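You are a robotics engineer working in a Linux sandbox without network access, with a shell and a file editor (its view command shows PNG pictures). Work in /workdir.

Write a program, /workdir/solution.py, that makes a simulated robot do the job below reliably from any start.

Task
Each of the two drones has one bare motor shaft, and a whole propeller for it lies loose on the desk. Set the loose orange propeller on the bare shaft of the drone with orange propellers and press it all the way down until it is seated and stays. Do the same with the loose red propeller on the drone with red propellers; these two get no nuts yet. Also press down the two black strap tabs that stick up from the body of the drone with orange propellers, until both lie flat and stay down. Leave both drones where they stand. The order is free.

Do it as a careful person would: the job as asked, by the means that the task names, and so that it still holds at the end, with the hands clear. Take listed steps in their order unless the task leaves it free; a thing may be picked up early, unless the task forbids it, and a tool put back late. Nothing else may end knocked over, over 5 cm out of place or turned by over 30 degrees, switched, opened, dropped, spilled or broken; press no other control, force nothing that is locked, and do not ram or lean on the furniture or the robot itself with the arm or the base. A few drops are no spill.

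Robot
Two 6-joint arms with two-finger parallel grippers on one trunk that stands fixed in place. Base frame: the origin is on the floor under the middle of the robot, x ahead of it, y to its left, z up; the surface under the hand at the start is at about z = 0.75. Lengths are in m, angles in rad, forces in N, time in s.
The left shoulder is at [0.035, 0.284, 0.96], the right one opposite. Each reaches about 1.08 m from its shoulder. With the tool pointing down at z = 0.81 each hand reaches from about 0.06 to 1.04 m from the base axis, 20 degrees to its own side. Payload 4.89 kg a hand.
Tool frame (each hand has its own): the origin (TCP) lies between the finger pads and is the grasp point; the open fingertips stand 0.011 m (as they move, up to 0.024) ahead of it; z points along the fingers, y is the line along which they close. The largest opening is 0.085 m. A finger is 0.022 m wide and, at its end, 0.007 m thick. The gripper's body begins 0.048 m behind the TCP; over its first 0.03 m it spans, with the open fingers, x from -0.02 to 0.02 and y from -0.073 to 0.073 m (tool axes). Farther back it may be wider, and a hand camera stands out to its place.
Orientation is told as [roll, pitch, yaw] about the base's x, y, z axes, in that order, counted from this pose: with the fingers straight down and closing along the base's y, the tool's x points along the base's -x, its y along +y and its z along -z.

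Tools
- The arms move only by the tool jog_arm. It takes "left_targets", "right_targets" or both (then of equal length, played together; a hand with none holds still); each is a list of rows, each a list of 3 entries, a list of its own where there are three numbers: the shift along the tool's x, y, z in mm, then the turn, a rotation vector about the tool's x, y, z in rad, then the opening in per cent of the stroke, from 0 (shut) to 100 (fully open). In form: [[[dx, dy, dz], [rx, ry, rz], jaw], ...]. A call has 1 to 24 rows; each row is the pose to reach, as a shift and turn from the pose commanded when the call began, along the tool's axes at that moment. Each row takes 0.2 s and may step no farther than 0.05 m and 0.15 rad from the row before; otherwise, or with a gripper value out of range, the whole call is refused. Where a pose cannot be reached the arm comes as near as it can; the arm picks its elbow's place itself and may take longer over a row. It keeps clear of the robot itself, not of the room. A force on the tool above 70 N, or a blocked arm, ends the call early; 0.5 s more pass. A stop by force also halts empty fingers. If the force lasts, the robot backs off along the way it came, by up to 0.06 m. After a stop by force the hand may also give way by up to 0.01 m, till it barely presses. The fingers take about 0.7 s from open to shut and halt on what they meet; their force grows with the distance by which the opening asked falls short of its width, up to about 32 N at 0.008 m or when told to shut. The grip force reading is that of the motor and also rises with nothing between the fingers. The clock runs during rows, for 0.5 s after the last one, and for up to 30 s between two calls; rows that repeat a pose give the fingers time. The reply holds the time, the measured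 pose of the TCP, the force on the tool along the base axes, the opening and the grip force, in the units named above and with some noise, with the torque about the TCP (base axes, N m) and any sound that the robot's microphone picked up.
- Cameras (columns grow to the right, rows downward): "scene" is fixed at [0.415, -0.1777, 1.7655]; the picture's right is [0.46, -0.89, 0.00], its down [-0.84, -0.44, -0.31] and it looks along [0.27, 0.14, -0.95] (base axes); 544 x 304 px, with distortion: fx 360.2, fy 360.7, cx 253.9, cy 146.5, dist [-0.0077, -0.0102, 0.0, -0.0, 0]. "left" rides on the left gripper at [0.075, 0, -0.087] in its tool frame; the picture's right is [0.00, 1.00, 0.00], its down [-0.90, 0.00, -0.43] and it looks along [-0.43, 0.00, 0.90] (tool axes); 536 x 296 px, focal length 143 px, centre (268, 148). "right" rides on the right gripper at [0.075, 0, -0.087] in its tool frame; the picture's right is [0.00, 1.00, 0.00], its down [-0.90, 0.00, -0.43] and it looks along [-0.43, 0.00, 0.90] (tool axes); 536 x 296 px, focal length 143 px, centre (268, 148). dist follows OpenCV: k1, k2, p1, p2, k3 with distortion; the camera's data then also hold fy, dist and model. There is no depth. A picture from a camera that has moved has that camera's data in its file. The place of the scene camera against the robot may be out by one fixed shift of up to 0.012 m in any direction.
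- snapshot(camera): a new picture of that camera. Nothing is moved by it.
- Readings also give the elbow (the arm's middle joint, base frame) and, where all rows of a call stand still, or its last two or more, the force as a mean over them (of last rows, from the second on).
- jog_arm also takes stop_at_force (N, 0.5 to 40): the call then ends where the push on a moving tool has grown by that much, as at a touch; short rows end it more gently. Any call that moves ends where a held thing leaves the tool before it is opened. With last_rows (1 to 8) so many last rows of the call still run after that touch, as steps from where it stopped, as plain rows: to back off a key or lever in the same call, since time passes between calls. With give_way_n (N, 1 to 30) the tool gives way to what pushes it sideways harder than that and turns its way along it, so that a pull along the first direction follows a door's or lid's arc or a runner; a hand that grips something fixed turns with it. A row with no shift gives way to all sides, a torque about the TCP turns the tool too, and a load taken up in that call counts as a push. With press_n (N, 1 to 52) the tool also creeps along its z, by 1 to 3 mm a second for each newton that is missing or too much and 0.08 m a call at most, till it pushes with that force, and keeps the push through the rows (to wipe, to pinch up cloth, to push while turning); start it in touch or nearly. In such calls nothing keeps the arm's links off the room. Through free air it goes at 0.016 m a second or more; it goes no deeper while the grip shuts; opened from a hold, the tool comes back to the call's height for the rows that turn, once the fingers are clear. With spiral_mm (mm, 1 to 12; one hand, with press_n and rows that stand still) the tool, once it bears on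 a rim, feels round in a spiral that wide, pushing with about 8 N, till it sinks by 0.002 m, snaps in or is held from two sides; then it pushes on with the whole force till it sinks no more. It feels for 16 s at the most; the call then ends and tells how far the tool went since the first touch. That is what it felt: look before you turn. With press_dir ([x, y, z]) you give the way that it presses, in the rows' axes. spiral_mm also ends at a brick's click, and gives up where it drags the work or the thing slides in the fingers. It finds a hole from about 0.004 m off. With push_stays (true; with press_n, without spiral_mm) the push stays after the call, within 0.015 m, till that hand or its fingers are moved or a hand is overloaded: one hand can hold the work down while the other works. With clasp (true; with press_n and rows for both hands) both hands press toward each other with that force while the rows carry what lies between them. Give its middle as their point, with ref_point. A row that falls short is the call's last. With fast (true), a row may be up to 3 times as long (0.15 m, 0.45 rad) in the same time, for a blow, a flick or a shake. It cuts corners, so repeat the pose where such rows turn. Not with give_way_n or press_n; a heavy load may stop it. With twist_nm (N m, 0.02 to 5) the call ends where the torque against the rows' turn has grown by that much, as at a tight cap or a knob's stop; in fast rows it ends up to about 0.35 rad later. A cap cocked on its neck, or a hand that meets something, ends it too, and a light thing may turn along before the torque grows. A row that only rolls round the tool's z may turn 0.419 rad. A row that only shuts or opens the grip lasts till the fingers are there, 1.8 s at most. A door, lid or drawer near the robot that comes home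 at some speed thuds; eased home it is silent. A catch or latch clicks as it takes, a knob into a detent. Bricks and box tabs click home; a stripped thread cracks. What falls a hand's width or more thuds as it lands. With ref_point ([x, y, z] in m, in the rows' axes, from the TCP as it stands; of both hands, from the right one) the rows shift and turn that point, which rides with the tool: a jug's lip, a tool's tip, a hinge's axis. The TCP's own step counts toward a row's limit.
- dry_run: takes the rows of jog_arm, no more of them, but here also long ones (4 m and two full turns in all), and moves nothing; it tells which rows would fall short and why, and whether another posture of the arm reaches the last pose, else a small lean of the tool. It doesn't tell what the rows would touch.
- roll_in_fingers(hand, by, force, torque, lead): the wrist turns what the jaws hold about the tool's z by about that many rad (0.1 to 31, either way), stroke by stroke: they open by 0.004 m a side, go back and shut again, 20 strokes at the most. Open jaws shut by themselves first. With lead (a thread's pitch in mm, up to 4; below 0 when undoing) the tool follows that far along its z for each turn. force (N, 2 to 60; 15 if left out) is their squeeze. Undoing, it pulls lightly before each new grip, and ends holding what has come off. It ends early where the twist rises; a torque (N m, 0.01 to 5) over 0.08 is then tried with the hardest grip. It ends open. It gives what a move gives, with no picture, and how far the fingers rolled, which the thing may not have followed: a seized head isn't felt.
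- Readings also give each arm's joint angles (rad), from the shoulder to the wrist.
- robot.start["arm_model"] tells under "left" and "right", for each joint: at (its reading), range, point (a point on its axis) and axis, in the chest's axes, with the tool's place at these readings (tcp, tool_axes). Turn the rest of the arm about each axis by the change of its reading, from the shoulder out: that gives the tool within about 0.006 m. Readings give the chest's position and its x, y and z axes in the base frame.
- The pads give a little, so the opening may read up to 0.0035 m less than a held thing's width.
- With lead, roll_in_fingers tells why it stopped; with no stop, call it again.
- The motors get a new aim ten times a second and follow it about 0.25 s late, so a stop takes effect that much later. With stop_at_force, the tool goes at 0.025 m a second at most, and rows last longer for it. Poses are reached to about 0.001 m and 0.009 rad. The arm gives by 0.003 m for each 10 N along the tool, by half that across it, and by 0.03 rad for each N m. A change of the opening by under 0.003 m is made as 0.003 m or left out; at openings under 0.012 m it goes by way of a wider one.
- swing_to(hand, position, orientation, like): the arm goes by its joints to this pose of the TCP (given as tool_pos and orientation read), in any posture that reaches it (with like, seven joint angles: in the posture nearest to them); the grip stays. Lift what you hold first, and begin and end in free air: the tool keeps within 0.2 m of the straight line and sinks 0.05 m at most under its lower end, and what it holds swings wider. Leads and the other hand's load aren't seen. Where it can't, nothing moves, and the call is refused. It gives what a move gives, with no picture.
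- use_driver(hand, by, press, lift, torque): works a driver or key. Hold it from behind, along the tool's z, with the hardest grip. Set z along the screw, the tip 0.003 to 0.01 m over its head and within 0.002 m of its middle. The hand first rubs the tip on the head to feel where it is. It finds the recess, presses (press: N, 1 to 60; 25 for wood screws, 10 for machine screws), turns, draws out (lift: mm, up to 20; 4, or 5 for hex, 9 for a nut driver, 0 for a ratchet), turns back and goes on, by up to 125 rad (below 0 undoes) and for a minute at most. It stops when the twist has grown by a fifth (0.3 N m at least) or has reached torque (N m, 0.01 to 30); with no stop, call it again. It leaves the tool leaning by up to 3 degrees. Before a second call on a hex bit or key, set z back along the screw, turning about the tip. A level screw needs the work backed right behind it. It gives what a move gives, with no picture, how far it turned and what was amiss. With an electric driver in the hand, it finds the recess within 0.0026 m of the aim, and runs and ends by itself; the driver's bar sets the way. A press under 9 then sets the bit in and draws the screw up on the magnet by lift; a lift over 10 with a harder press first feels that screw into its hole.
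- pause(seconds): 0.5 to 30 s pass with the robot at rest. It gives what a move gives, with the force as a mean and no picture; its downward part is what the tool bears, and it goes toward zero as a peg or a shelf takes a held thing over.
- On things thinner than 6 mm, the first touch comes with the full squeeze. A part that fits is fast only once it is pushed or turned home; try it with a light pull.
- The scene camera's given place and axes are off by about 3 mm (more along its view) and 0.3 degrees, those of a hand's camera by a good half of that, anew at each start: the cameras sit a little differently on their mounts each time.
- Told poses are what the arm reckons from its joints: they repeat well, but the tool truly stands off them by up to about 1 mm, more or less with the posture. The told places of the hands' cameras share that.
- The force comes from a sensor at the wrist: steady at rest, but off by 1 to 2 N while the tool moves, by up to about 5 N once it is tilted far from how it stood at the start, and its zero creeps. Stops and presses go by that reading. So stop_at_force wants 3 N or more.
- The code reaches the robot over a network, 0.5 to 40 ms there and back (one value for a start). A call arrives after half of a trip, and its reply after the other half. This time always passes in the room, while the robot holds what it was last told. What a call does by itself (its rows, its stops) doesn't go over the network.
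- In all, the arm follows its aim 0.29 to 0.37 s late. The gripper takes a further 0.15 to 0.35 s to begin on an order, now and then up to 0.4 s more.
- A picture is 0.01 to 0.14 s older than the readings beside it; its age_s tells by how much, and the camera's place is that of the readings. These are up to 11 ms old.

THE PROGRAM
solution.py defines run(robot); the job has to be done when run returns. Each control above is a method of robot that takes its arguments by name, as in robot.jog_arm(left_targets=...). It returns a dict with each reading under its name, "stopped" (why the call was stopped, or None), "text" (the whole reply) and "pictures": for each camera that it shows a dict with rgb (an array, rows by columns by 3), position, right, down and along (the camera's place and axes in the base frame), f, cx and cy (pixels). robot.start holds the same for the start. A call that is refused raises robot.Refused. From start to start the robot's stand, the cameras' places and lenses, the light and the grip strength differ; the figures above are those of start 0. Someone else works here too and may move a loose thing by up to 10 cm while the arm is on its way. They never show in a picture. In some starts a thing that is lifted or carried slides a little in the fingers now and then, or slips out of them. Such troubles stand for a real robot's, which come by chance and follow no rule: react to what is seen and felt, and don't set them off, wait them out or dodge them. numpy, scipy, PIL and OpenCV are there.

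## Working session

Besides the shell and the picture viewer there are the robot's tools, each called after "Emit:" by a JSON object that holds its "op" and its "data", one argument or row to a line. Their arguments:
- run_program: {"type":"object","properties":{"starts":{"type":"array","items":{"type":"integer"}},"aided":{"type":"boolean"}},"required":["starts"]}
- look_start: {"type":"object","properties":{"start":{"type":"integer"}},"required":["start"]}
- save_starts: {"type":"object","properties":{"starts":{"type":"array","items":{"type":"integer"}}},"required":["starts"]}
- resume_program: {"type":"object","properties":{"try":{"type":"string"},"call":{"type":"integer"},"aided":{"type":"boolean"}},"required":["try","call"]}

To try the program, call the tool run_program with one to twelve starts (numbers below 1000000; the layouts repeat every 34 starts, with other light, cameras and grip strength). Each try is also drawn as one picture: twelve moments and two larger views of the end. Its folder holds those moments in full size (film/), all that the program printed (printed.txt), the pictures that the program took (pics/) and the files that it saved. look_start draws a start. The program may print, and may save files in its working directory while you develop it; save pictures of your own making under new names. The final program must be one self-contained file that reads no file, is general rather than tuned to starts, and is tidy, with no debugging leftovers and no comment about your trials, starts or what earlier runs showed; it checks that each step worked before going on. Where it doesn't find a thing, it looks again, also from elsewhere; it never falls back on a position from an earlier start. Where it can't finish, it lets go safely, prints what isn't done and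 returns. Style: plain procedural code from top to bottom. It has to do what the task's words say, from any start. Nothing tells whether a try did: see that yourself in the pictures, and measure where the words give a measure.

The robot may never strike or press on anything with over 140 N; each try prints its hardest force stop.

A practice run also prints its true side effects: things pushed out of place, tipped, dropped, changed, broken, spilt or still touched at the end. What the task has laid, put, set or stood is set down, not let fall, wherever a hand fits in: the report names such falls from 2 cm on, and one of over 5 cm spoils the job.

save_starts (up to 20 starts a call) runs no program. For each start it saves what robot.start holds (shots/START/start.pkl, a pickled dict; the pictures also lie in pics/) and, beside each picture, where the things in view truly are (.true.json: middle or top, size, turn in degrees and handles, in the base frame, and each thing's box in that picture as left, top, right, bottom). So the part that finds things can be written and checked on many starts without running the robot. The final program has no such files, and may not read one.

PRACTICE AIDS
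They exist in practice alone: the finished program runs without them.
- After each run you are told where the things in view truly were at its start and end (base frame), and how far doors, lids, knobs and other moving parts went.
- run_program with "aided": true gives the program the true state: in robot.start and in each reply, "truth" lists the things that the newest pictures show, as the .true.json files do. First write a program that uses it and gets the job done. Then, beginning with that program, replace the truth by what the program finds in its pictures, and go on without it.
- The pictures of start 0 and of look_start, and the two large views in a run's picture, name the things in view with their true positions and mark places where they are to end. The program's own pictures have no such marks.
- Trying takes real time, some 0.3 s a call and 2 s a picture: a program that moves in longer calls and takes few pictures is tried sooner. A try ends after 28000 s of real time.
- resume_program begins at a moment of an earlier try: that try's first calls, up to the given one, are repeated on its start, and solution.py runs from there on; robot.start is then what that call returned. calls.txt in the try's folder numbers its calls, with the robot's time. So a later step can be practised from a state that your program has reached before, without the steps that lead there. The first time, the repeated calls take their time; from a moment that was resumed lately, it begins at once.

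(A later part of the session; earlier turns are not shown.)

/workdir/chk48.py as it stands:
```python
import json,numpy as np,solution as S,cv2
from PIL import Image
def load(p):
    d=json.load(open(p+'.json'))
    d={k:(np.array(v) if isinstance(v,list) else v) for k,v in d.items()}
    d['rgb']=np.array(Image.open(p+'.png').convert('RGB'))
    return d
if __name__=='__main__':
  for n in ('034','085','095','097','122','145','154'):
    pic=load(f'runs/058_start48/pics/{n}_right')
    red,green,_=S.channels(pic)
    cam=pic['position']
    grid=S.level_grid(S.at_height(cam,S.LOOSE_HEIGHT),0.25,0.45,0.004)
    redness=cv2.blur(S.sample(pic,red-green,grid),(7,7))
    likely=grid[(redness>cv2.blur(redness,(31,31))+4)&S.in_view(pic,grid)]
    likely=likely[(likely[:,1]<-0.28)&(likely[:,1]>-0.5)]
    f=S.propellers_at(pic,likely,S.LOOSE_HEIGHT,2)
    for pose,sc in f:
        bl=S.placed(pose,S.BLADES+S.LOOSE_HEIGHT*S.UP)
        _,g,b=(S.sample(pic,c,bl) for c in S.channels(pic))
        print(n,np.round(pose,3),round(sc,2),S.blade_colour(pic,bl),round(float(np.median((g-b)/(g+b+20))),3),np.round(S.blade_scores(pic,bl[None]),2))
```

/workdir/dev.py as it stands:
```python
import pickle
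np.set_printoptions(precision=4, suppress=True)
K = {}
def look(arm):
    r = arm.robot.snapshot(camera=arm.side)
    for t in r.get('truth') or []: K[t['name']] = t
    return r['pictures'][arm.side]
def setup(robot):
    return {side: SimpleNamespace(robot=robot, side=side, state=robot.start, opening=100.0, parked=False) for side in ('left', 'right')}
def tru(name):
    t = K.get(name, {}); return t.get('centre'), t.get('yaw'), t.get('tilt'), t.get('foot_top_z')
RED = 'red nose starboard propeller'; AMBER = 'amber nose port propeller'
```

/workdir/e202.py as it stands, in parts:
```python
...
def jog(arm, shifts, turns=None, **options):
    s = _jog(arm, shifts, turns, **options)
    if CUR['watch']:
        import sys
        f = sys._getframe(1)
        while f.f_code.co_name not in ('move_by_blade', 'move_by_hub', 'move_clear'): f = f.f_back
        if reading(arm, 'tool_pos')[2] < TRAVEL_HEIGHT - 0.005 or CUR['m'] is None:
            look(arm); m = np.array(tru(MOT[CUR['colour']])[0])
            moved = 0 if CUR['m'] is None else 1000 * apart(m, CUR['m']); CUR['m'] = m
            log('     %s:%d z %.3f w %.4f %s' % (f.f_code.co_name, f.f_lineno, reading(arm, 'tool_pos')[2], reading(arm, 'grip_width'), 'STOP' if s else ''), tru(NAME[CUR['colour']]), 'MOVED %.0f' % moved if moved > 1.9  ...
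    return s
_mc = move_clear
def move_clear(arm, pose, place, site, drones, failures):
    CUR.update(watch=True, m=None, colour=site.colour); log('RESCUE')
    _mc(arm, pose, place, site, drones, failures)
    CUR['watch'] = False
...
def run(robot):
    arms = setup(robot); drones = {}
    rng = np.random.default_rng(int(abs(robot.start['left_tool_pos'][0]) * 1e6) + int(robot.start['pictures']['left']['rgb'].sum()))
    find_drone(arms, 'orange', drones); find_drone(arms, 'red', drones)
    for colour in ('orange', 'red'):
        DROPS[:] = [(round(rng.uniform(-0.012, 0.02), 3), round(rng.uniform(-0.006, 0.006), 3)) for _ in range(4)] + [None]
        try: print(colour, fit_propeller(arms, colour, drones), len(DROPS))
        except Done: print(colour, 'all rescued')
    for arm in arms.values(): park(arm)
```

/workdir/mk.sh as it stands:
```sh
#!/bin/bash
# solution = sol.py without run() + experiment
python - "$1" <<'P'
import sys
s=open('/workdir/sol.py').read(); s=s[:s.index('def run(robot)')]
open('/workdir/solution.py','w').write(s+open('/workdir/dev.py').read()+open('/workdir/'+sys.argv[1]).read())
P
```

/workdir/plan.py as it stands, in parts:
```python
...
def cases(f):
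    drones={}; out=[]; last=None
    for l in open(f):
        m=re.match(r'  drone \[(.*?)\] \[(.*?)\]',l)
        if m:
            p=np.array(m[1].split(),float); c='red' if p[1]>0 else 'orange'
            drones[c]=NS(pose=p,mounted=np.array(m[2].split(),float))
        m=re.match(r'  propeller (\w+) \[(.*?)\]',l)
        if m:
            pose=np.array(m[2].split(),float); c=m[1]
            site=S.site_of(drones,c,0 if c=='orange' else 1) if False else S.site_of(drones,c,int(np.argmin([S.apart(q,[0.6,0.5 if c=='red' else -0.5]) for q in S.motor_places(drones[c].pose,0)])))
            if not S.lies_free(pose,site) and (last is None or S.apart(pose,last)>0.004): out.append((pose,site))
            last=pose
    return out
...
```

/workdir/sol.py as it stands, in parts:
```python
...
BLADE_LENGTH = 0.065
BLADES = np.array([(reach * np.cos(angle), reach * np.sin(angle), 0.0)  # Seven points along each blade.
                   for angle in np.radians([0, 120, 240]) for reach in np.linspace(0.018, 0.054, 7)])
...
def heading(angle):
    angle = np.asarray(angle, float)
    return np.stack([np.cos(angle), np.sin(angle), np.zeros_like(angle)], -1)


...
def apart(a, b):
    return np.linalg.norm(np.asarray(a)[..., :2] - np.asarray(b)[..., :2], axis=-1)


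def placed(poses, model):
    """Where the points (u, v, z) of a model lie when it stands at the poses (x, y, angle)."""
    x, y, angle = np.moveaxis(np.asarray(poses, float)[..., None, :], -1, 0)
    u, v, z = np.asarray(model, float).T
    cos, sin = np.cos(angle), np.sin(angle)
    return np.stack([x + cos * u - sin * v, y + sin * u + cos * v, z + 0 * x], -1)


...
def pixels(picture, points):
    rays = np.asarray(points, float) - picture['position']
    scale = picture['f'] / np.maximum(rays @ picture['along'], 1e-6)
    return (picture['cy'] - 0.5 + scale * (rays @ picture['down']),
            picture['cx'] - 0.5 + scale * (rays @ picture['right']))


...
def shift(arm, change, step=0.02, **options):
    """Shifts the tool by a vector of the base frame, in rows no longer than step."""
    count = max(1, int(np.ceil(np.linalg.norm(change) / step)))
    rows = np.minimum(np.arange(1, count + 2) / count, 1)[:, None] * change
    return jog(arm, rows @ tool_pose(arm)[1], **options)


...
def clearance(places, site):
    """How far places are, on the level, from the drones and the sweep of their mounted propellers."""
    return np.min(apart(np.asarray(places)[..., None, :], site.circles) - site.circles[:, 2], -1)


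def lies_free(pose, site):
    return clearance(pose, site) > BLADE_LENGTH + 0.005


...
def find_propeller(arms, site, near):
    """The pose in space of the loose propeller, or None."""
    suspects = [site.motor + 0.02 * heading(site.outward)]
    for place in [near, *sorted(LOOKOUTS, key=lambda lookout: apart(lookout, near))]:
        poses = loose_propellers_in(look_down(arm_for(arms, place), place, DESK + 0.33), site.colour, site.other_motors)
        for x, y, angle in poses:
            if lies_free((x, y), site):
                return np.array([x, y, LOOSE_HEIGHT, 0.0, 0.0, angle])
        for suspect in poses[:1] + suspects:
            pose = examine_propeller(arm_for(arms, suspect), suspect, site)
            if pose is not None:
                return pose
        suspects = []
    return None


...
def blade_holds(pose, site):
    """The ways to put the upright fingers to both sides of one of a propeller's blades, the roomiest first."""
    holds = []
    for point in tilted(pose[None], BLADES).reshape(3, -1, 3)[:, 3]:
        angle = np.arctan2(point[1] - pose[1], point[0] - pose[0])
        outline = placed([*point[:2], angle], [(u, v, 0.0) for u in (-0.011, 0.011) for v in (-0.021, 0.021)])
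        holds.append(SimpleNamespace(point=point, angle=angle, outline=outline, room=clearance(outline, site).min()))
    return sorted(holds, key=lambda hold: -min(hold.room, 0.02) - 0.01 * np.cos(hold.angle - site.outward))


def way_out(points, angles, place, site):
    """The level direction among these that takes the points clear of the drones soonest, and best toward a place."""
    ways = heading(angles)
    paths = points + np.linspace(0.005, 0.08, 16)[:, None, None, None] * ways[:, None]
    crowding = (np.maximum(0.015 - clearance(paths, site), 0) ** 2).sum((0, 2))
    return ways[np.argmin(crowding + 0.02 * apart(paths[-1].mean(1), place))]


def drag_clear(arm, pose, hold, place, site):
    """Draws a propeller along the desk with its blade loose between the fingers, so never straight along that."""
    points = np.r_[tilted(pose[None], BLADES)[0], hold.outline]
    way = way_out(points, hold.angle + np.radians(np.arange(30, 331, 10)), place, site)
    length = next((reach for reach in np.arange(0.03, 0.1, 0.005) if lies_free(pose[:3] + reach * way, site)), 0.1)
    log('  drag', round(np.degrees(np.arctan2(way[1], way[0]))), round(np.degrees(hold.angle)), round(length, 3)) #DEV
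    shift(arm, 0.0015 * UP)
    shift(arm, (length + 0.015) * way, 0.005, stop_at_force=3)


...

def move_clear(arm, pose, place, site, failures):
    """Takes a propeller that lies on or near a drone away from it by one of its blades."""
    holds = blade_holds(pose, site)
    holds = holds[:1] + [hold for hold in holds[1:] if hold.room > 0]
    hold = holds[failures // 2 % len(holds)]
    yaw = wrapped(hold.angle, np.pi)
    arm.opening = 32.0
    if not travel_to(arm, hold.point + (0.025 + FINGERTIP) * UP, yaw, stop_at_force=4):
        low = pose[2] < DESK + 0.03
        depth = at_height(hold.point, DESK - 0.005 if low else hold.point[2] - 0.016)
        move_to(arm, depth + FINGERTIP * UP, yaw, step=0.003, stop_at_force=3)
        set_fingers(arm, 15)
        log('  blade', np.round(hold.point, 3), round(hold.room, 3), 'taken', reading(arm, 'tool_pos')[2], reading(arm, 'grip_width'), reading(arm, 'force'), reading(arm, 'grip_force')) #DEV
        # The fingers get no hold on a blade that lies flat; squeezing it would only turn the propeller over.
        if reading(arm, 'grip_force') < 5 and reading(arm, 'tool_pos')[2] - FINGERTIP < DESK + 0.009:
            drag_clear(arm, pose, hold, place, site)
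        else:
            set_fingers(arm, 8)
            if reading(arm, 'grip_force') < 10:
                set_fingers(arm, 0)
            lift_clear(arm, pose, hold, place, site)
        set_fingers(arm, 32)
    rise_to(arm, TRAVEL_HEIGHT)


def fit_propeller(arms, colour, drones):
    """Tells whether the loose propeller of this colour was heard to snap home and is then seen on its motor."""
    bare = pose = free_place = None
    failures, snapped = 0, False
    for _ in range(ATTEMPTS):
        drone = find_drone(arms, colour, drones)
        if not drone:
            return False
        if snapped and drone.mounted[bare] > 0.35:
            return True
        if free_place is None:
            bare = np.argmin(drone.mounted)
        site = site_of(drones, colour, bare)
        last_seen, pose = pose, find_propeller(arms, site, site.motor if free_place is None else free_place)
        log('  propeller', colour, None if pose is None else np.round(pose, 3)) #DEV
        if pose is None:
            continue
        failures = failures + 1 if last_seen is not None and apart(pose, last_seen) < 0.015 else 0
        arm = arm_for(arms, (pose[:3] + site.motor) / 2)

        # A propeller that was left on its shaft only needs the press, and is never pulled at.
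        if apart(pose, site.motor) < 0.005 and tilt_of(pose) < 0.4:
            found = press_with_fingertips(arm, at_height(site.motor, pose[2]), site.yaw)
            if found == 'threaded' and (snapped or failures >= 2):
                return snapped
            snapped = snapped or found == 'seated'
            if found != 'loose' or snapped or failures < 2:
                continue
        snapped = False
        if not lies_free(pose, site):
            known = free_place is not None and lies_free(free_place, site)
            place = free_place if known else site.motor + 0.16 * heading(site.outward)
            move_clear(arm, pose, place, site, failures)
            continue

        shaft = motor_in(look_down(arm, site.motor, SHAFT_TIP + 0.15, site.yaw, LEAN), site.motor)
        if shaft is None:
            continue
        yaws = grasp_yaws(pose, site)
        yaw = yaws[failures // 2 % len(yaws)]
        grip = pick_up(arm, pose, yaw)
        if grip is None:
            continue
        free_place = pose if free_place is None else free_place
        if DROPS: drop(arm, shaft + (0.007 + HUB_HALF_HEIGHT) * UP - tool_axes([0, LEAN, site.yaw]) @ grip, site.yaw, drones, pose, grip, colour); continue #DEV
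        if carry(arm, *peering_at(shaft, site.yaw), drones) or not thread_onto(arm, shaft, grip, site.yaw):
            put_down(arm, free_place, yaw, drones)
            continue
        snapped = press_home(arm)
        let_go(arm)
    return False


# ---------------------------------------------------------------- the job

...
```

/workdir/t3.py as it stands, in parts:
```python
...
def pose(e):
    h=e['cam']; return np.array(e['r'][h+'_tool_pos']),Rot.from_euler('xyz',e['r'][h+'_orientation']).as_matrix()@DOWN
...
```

View /workdir/t.png

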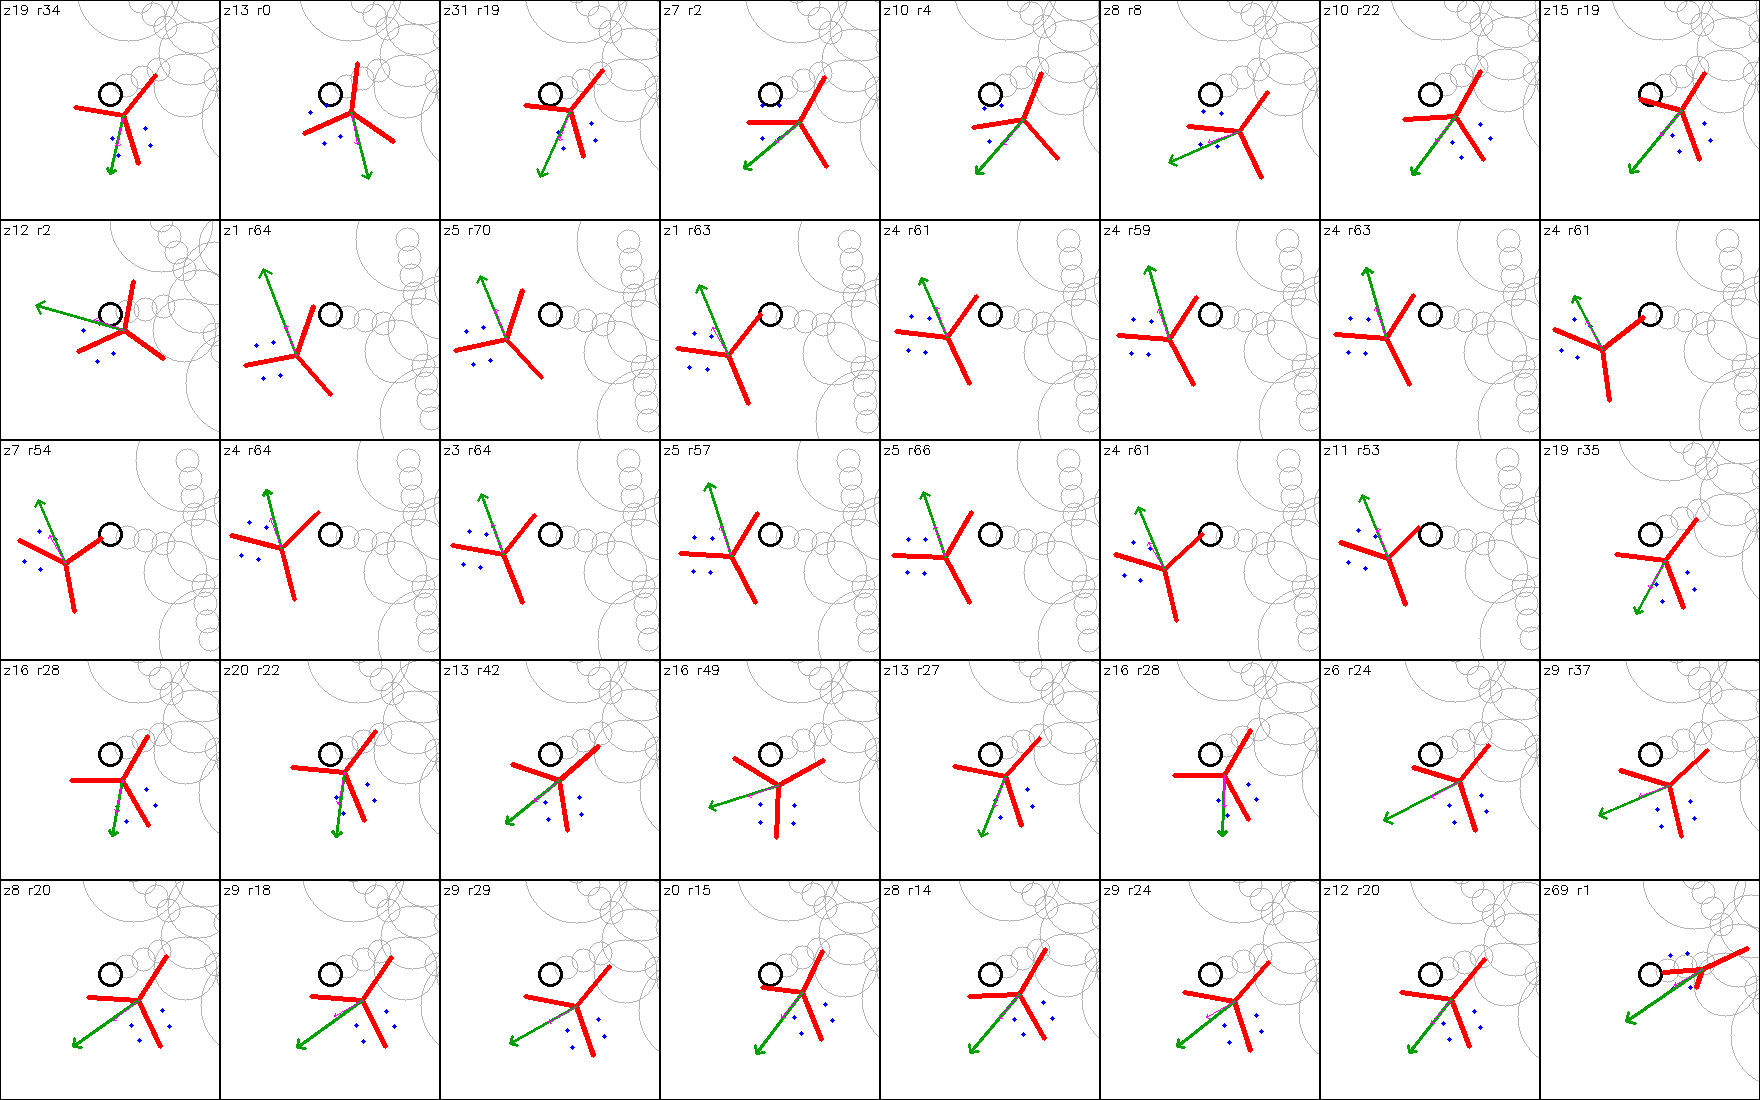

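```bash
cd /workdir && python - <<'P'
s=open('sol.py').read()
s=s.replace("-min(hold.room, 0.02) - 0.01 * np.cos(hold.angle - site.outward)","-min(hold.room, 0.02) - 0.003 * np.cos(hold.angle - site.outward)")
s=s.replace('''    crowding = (np.maximum(0.015 - clearance(paths, site), 0) ** 2).sum((0, 2))
    return ways[np.argmin(crowding + 0.02 * apart(paths[-1].mean(1), place))]''','''    # A blade slides over a drone's arm, but not past its motor.
    crowding = np.maximum(0.015 - clearance(paths, site), 0) + 3 * np.maximum(0.025 - apart(paths, site.motor), 0)
    return ways[np.argmin((crowding ** 2).sum((0, 2)) + 0.02 * apart(paths[-1].mean(1), place))]''')
open('sol.py','w').write(s)
import sol as S,numpy as np
from chk48 import load
p=load('runs/065_start52/pics/320_right')
for row in (31,52,62):
    ray=p['along']+p['down']*(row-p['cy'])/p['f']; print(row,p['position']+ray*(0.75-p['position'][2])/ray[2])
P
python plan.py orange 064 065
```

```text
31 [ 0.6537 -0.1438  0.75  ]
52 [ 0.6806 -0.1437  0.75  ]
62 [ 0.6942 -0.1437  0.75  ]
32
```

View /workdir/t.png

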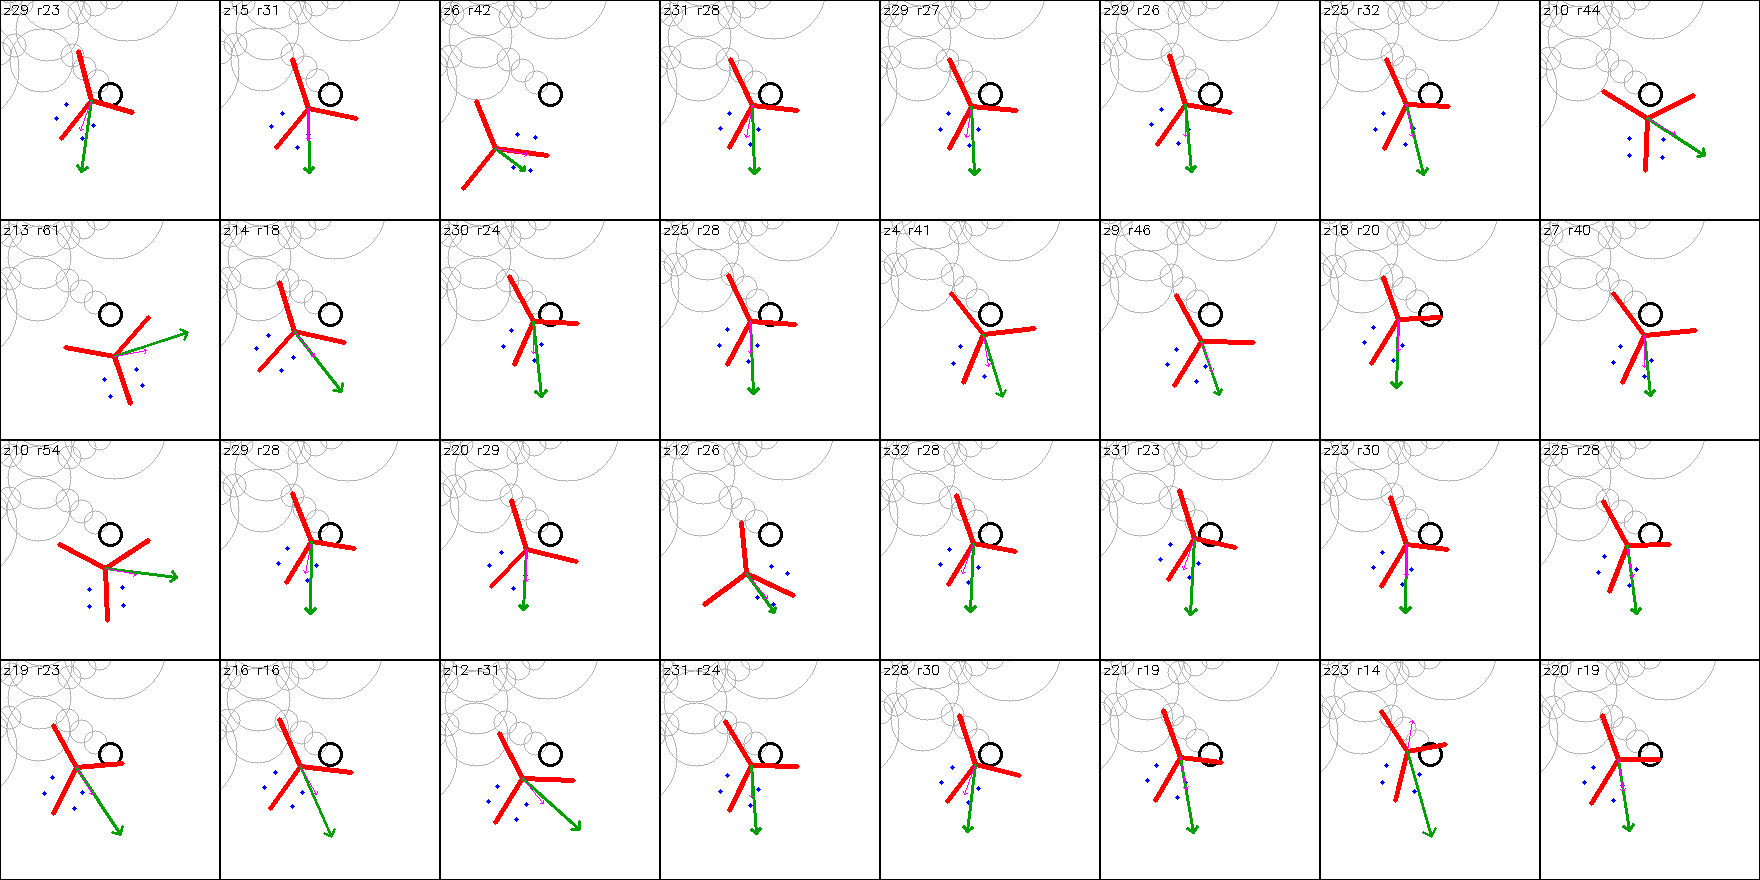

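```bash
cd /workdir && python - <<'P'
s=open('sol.py').read()
s=s.replace('''def lies_free(pose, site):
    return clearance(pose, site) > BLADE_LENGTH + 0.005
''','''def is_open(place, site):
    """Whether a propeller with its hub at this place is clear of the drones, however it is turned."""
    return clearance(place, site) > BLADE_LENGTH + 0.005


def gap_of(pose, site):
    """How far the tips and edges of a propeller's blades are from the drones, at the least."""
    return clearance(placed(pose[[0, 1, 5]], BLADES), site).min() - 0.011
''')
s=s.replace("if lies_free((x, y), site):","if is_open((x, y), site):")
s=s.replace("np.linspace(0.005, 0.08, 16)[:, None, None, None]","np.linspace(0.005, 0.05, 10)[:, None, None, None]")
s=s.replace('''    length = next((reach for reach in np.arange(0.03, 0.1, 0.005) if lies_free(pose[:3] + reach * way, site)), 0.1)
''','''    length = 0.01
    while length < 0.06 and gap_of(pose + np.r_[length * way, 0, 0, 0], site) < 0.007:
        length += 0.0025
''').replace("shift(arm, (length + 0.015) * way, 0.005, stop_at_force=3)","shift(arm, length * way, 0.005, stop_at_force=3)")
a=s.index('def fit_propeller('); b=s.index('# ---------------------------------------------------------------- the job')
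f=s[a:b]
f=f.replace("bare = pose = free_place = None","bare = pose = first_place = None")
f=f.replace("        if free_place is None:\n            bare","        if first_place is None:\n            bare")
f=f.replace("site.motor if free_place is None else free_place))","site.motor if first_place is None else first_place))").replace("site.motor if free_place is None else free_place)","site.motor if first_place is None else first_place)")
f=f.replace('''        failures = failures + 1''','''        first_place = pose[:3] if first_place is None else first_place
        free_place = first_place if is_open(first_place, site) else site.motor + 0.16 * heading(site.outward)
        failures = failures + 1''')
f=f.replace('''        if not lies_free(pose, site):
            known = free_place is not None and lies_free(free_place, site)
            place = free_place if known else site.motor + 0.16 * heading(site.outward)
            move_clear(arm, pose, place, site, failures)
''','''        if gap_of(pose, site) < 0:
            move_clear(arm, pose, free_place, site, failures)
''')
f=f.replace("        free_place = pose if free_place is None else free_place\n","")
f=f.replace("site.yaw, drones, pose, grip, colour)","site.yaw, drones, free_place, grip, colour)")
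s=s[:a]+f+s[b:]
open('sol.py','w').write(s)
print(f)
e=open('e202.py').read()
e=e.replace("('move_by_blade', 'move_by_hub', 'move_clear')","('lift_clear', 'drag_clear', 'move_clear')").replace("place, site, drones, failures","place, site, failures")
open('e205.py','w').write(e)
P
sed -i 's/S.lies_free(pose,site)/(S.gap_of(pose,site)>0)/; s/L=next.*/L=next((r for r in np.arange(0.01,0.06,0.0025) if S.gap_of(pose+np.r_[r*w,0,0,0],site)>0.007),0.06)/' plan.py; python plan.py red 064 065; ./mk.sh e205.py
```

```text
def fit_propeller(arms, colour, drones):
    """Tells whether the loose propeller of this colour was heard to snap home and is then seen on its motor."""
    bare = pose = first_place = None
    failures, snapped = 0, False
    for _ in range(ATTEMPTS):
        drone = find_drone(arms, colour, drones)
        if not drone:
            return False
        if snapped and drone.mounted[bare] > 0.35:
            return True
        if first_place is None:
            bare = np.argmin(drone.mounted)
        site = site_of(drones, colour, bare)
        last_seen, pose = pose, find_propeller(arms, site, site.motor if first_place is None else first_place)
        log('  propeller', colour, None if pose is None else np.round(pose, 3)) #DEV
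        if pose is None:
            continue
        first_place = pose[:3] if first_place is None else first_place
        free_place = first_place if is_open(first_place, site) else site.motor + 0.16 * heading(site.outward)
        failures = failures + 1 if last_seen is not None and apart(pose, last_seen) < 0.015 else 0
        arm = arm_for(arms, (pose[:3] + site.motor) / 2)

        # A propeller that was left on its shaft only needs the press, and is never pulled at.
        if apart(pose, site.motor) < 0.005 and tilt_of(pose) < 0.4:
            found = press_with_fingertips(arm, at_height(site.motor, pose[2]), site.yaw)
            if found == 'threaded' and (snapped or failures >= 2):
                return snapped
            snapped = snapped or found == 'seated'
            if found != 'loose' or snapped or failures < 2:
                continue
        snapped = False
        if gap_of(pose, site) < 0:
            move_clear(arm, pose, free_place, site, failures)
            continue

        shaft = motor_in(look_down(arm, site.motor, SHAFT_TIP + 0.15, site.yaw, LEAN), site.motor)
        if shaft is None:
            continue
        yaws = grasp_yaws(pose, site)
        yaw = yaws[failures // 2 % len(yaws)]
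        grip = pick_up(arm, pose, yaw)
        if grip is None:
            continue
        if DROPS: drop(arm, shaft + (0.007 + HUB_HALF_HEIGHT) * UP - tool_axes([0, LEAN, site.yaw]) @ grip, site.yaw, drones, free_place, grip, colour); continue #DEV
        if carry(arm, *peering_at(shaft, site.yaw), drones) or not thread_onto(arm, shaft, grip, site.yaw):
            put_down(arm, free_place, yaw, drones)
            continue
        snapped = press_home(arm)
        let_go(arm)
    return False



39
```

View /workdir/t.png

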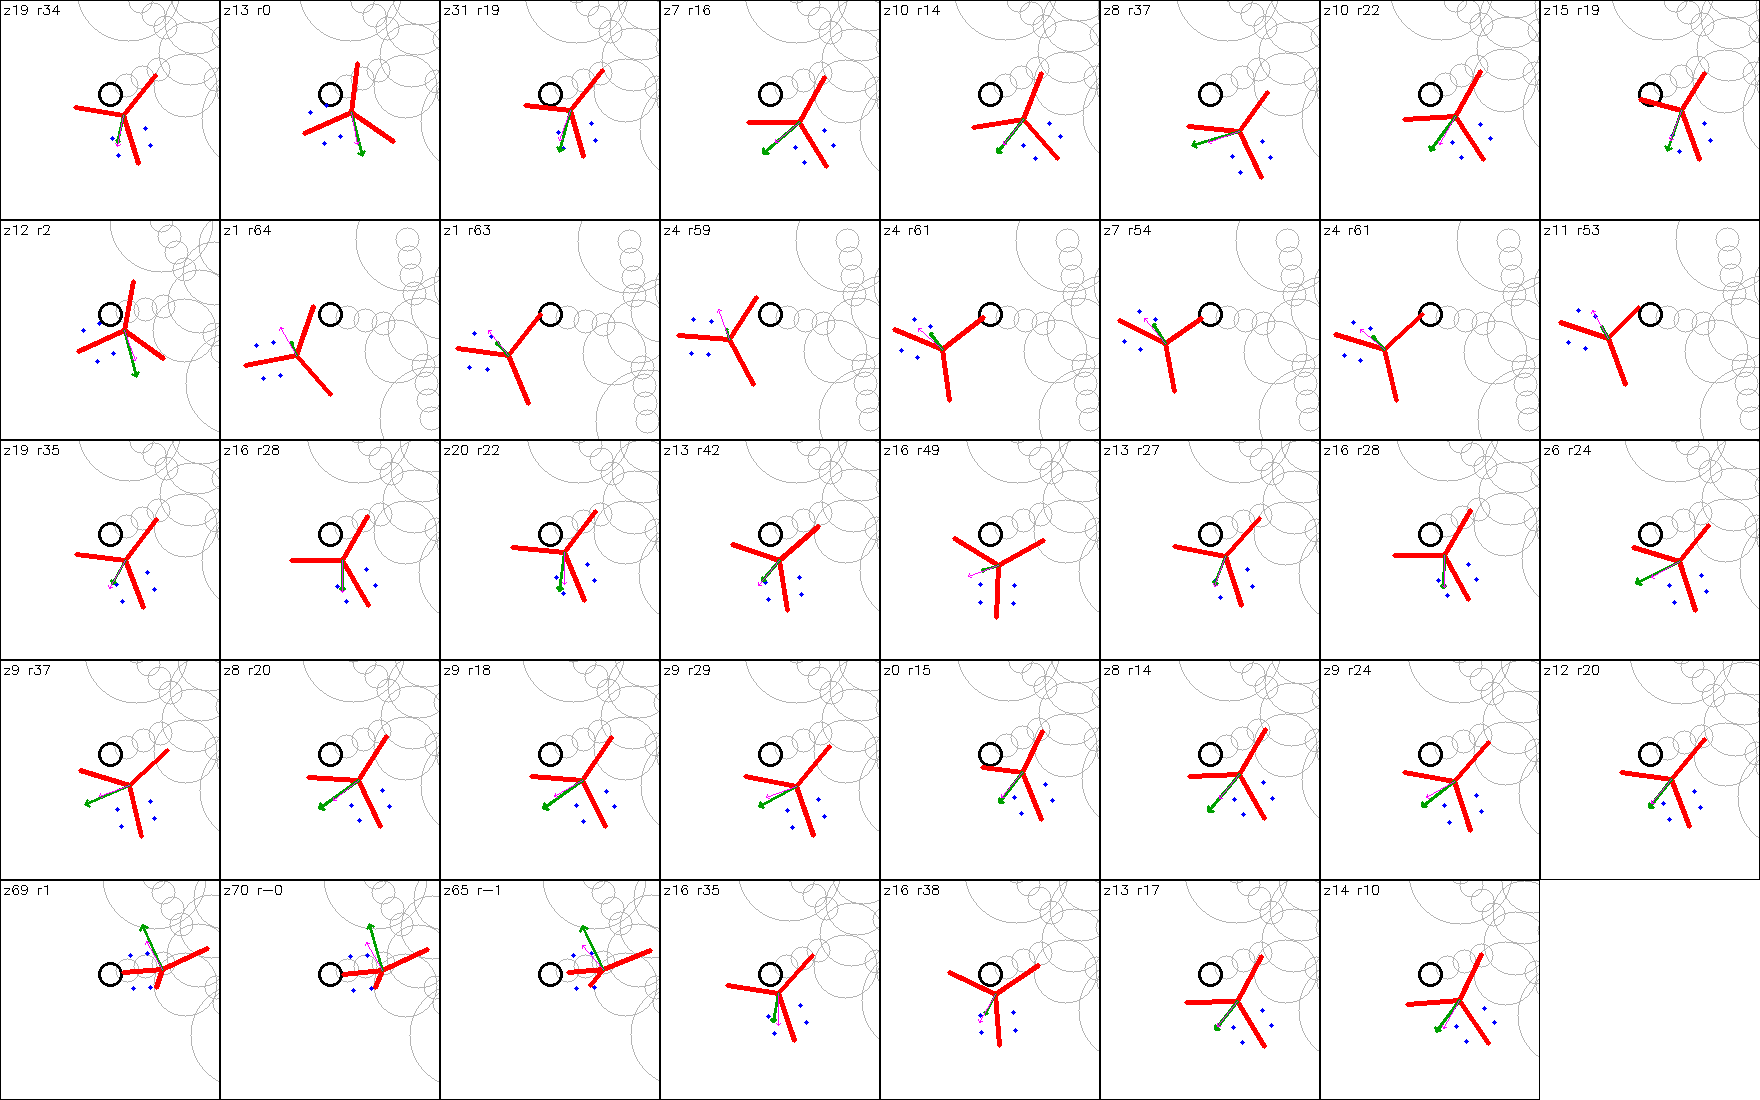

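```bash
cd /workdir && sed -i 's/    length = 0.01$/    length = 0.02/' sol.py && sed -i 's/ for _ in range(4)\] + \[None\]/ for _ in range(4)]/' e205.py && ./mk.sh e205.py
```

```text
(no output)
```

Emit:
{"op": "run_program", "data": {
  "starts": [2,52,3],
  "aided": true
}}

```text
start 2: the program ran to its end; ended at 2494 s after 1757 calls; force stops 0; side effects: none; picture: runs/068_start2/film.png
truly, at the start (base frame, m): amber drone nose port motor middle [0.745, -0.205, 0.776], turned to -0.0 degrees (shut 0.0, open 360.0); red drone nose starboard motor middle [0.765, 0.209, 0.776], turned to 0.0 degrees (shut 0.0, open 360.0); amber drone nose strap tab middle [0.839, -0.075, 0.808], turned to 70.0 degrees (shut 0.0, open 70.0); amber drone tail strap tab middle [0.864, -0.201, 0.817], turned to 70.0 degrees (shut 0.0, open 70.0); amber nose port propeller middle [0.75, -0.396, 0.757], turned -90.0 degrees; red drone nose strap tab middle [0.827, 0.147, 0.796], turned to -0.0 degrees (shut 0.0, open 70.0); red drone nose battery strap middle [0.822, 0.122, 0.79], slid to -0.0 (shut -0.003, open 0.003); red nose port propeller middle [0.74, 0.019, 0.786], turned -89.0 degrees; amber drone nose battery strap middle [0.831, -0.13, 0.797], slid to -0.0 (shut -0.003, open 0.003); red drone nose port motor middle [0.736, 0.031, 0.775], turned to 0.3 degrees (shut 0.0, open 360.0); red-propeller drone middle [0.817, 0.109, 0.777], turned -99.0 degrees; amber-propeller drone middle [0.825, -0.126, 0.777], turned -99.0 degrees; red drone tail battery strap middle [0.861, 0.09, 0.792], slid to -0.0 (shut -0.003, open 0.003); amber tail port propeller middle [0.868, -0.221, 0.788], turned -90.0 degrees; red drone tail strap tab middle [0.857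, 0.065, 0.797], turned to -0.0 degrees (shut 0.0, open 70.0); red nose starboard propeller middle [0.763, 0.371, 0.754], turned -90.0 degrees
truly, at the end (base frame, m): amber drone nose port motor middle [0.752, -0.215, 0.774], turned to 17.5 degrees (shut 0.0, open 360.0); red drone nose starboard motor middle [0.762, 0.206, 0.776], turned to 0.7 degrees (shut 0.0, open 360.0); amber drone nose strap tab middle [0.836, -0.078, 0.81], turned to 70.0 degrees (shut 0.0, open 70.0); amber drone tail strap tab middle [0.87, -0.202, 0.817], turned to 70.0 degrees (shut 0.0, open 70.0); drone video goggles middle [0.793, -0.592, 0.801], turned -20.0 degrees; amber nose port propeller middle [0.749, -0.231, 0.785], turned -100.0 degrees; red nose starboard propeller middle [0.738, 0.186, 0.763], turned -59.0 degrees; padded pouch middle [0.92, -0.378, 0.77]; amber tail port propeller middle [0.876, -0.221, 0.787], turned -85.0 degrees
truly, parts that move: amber drone nose port motor turns from 0 (shut) to 360 (open) degrees: -0 at the start, -0 to 18.6 on the way, 17.5 at the end; red drone nose starboard motor turns from 0 (shut) to 360 (open) degrees: 0 at the start, -0.3 to 0.7 on the way, 0.7 at the end; amber drone nose strap tab turns from 0 (shut) to 70 (open) degrees: 70 at the start, 70 to 70 on the way, 70 at the end; amber drone tail strap tab turns from 0 (shut) to 70 (open) degrees: 70 at the start, 70 to 70 on the way, 70 at the end; red drone nose strap tab turns from 0 (shut) to 70 (open) degrees: -0 at the start, -0 to -0 on the way, -0 at the end; red drone nose battery strap slides from -3 (shut) to 3 (open) mm: -0 at the start, -0.1 to -0 on the way, -0.1 at the end; amber drone nose battery strap slides from -3 (shut) to 3 (open) mm: -0 at the start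, -0 to -0 on the way, -0 at the end; red drone nose port motor turns from 0 (shut) to 360 (open) degrees: 0.3 at the start, 0.3 to 12.1 on the way, 12.1 at the end
orange True 0
red False 0

start 52: the program ran to its end; ended at 1109 s after 792 calls; force stops 0; side effects: none; picture: runs/068_start52/film.png
truly, at the start (base frame, m): amber drone nose port motor middle [0.745, -0.205, 0.776], turned to -0.0 degrees (shut 0.0, open 360.0); red drone nose starboard motor middle [0.765, 0.209, 0.776], turned to 0.0 degrees (shut 0.0, open 360.0); amber drone nose strap tab middle [0.839, -0.075, 0.808], turned to 70.0 degrees (shut 0.0, open 70.0); amber drone tail strap tab middle [0.864, -0.201, 0.817], turned to 70.0 degrees (shut 0.0, open 70.0); amber nose port propeller middle [0.75, -0.396, 0.757], turned -90.0 degrees; amber tail port propeller middle [0.868, -0.221, 0.788], turned -90.0 degrees; amber drone tail port motor middle [0.877, -0.228, 0.776], turned to -0.0 degrees (shut 0.0, open 360.0); amber drone nose battery strap middle [0.831, -0.13, 0.797], slid to -0.0 (shut -0.003, open 0.003); padded pouch middle [0.92, -0.377, 0.77]; amber drone tail battery strap middle [0.873, -0.146, 0.797], slid to -0.0 (shut -0.003, open 0.003); red nose port propeller middle [0.74, 0.019, 0.786], turned -89.0 degrees; amber-propeller drone middle [0.825, -0.126, 0.777], turned -99.0 degrees; drone video goggles middle [0.793, -0.592, 0.801], turned -20.0 degrees; red drone nose port motor middle [0.736, 0.031, 0.775], turned to 0.3 degrees (shut 0.0, open 360.0); amber drone power socket middle [0.921, -0.149, 0.805], turned to 32.0 degrees (shut -15.0, open 45.0); amber drone power wires middle [0.91, -0.141, 0.787], turned to -0.0 degrees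 (shut -10.0, open 10.0)
truly, at the end (base frame, m): amber drone nose port motor middle [0.751, -0.213, 0.776], turned to -16.0 degrees (shut 0.0, open 360.0); red drone nose starboard motor middle [0.772, 0.209, 0.774], turned to 3.1 degrees (shut 0.0, open 360.0); amber drone nose strap tab middle [0.839, -0.077, 0.808], turned to 70.0 degrees (shut 0.0, open 70.0); amber drone tail strap tab middle [0.871, -0.202, 0.817], turned to 70.0 degrees (shut 0.0, open 70.0); drone video goggles middle [0.793, -0.592, 0.801], turned -20.0 degrees; amber nose port propeller middle [0.748, -0.228, 0.788], turned -100.0 degrees; red nose starboard propeller middle [0.782, 0.214, 0.785], turned 66.0 degrees; padded pouch middle [0.92, -0.378, 0.77]; amber tail port propeller middle [0.875, -0.222, 0.788], turned -87.0 degrees; tied strap bundle middle [0.88, 0.247, 0.77], turned -88.0 degrees
truly, parts that move: amber drone nose port motor turns from 0 (shut) to 360 (open) degrees: -0 at the start, -16 to 0.1 on the way, -16 at the end; red drone nose starboard motor turns from 0 (shut) to 360 (open) degrees: 0 at the start, -5.3 to 3.1 on the way, 3.1 at the end; amber drone nose strap tab turns from 0 (shut) to 70 (open) degrees: 70 at the start, 70 to 70 on the way, 70 at the end; amber drone tail strap tab turns from 0 (shut) to 70 (open) degrees: 70 at the start, 70 to 70 on the way, 70 at the end; amber drone tail port motor turns from 0 (shut) to 360 (open) degrees: -0 at the start, -0 to -0 on the way, -0 at the end; amber drone nose battery strap slides from -3 (shut) to 3 (open) mm: -0 at the start, -0 to -0 on the way, -0 at the end; amber drone tail battery strap slides from -3 (shut) to 3 (open) mm: -0 at the start, -0 to -0 on the way, -0 at the end; red drone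 nose port motor turns from 0 (shut) to 360 (open) degrees: 0.3 at the start, 0.3 to 8.8 on the way, 8.8 at the end
orange True 0
red True 0

start 3: the program ran to its end; ended at 1368 s after 957 calls; force stops 0; side effects: amber drone nut4 was pushed out of place; amber drone prop4 was pushed out of place; picture: runs/068_start3/film.png
truly, at the start (base frame, m): amber drone nose port motor middle [0.695, -0.205, 0.776], turned to -0.0 degrees (shut 0.0, open 360.0); red drone nose starboard motor middle [0.715, 0.209, 0.776], turned to 0.0 degrees (shut 0.0, open 360.0); amber drone nose strap tab middle [0.789, -0.075, 0.808], turned to 70.0 degrees (shut 0.0, open 70.0); amber drone tail strap tab middle [0.814, -0.201, 0.817], turned to 70.0 degrees (shut 0.0, open 70.0); red drone nose strap tab middle [0.777, 0.147, 0.796], turned to -0.0 degrees (shut 0.0, open 70.0); red drone nose battery strap middle [0.772, 0.122, 0.79], slid to -0.0 (shut -0.003, open 0.003); red-propeller drone middle [0.767, 0.109, 0.777], turned -99.0 degrees; red tail starboard propeller middle [0.844, 0.199, 0.786], turned -90.0 degrees; tied strap bundle middle [0.831, 0.247, 0.77], turned -88.0 degrees; red drone tail starboard motor middle [0.847, 0.187, 0.776], turned to -0.3 degrees (shut 0.0, open 360.0); red drone tail battery strap middle [0.811, 0.09, 0.792], slid to -0.0 (shut -0.003, open 0.003); red nose starboard propeller middle [0.713, 0.371, 0.754], turned -90.0 degrees; red nose port propeller middle [0.69, 0.019, 0.786], turned -89.0 degrees; red drone tail strap tab middle [0.807, 0.065, 0.797], turned to -0.0 degrees (shut 0.0, open 70.0); red drone nose port motor middle [0.686, 0.031, 0.775], turned to 0.3 degrees (shut 0.0, open 360.0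); red drone power socket middle [0.865, 0.099, 0.807], turned to 8.0 degrees (shut -15.0, open 45.0)
truly, at the end (base frame, m): amber drone nose port motor middle [0.7, -0.248, 0.774], turned to 4.4 degrees (shut 0.0, open 360.0); red drone nose starboard motor middle [0.719, 0.211, 0.776], turned to 6.4 degrees (shut 0.0, open 360.0); amber drone nose strap tab middle [0.746, -0.094, 0.81], turned to 70.0 degrees (shut 0.0, open 70.0); amber drone tail strap tab middle [0.811, -0.205, 0.816], turned to 70.0 degrees (shut 0.0, open 70.0); drone video goggles middle [0.743, -0.592, 0.801], turned -20.0 degrees; amber nose port propeller middle [0.685, -0.242, 0.786], turned 157.0 degrees; red nose starboard propeller middle [0.729, 0.216, 0.786], turned 66.0 degrees; padded pouch middle [0.87, -0.377, 0.77]; propeller nut middle [0.832, -0.226, 0.794], turned -71.0 degrees; amber tail port propeller middle [0.821, -0.222, 0.786], turned -71.0 degrees; tied strap bundle middle [0.83, 0.248, 0.77], turned -88.0 degrees; yellow battery black lead middle [0.893, 0.498, 0.758]; amber drone nose battery strap middle [0.756, -0.149, 0.798], slid to 0.0 (shut -0.003, open 0.003); yellow battery red lead middle [0.901, 0.499, 0.762]; yellow battery plug middle [0.899, 0.424, 0.754], turned -180.0 degrees; amber drone tail port motor middle [0.832, -0.225, 0.774], turned to -0.0 degrees (shut 0.0, open 360.0)
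truly, parts that move: amber drone nose port motor turns from 0 (shut) to 360 (open) degrees: -0 at the start, -0 to 9.7 on the way, 4.4 at the end; red drone nose starboard motor turns from 0 (shut) to 360 (open) degrees: 0 at the start, -0.3 to 6.4 on the way, 6.4 at the end; amber drone nose strap tab turns from 0 (shut) to 70 (open) degrees: 70 at the start, 70 to 70 on the way, 70 at the end; amber drone tail strap tab turns from 0 (shut) to 70 (open) degrees: 70 at the start, 70 to 70 on the way, 70 at the end; red drone nose strap tab turns from 0 (shut) to 70 (open) degrees: -0 at the start, -0 to -0 on the way, -0 at the end; red drone nose battery strap slides from -3 (shut) to 3 (open) mm: -0 at the start, -0.1 to -0 on the way, -0.1 at the end; red drone tail starboard motor turns from 0 (shut) to 360 (open) degrees: -0.3 at the start, -0.5 to -0.2 on the way, -0.2 at the end; red drone tail battery strap slides from -3 (shut) to 3 (open) mm: -0 at the start, -0.1 to -0 on the way, -0.1 at the end
orange True 0
red True 0
```

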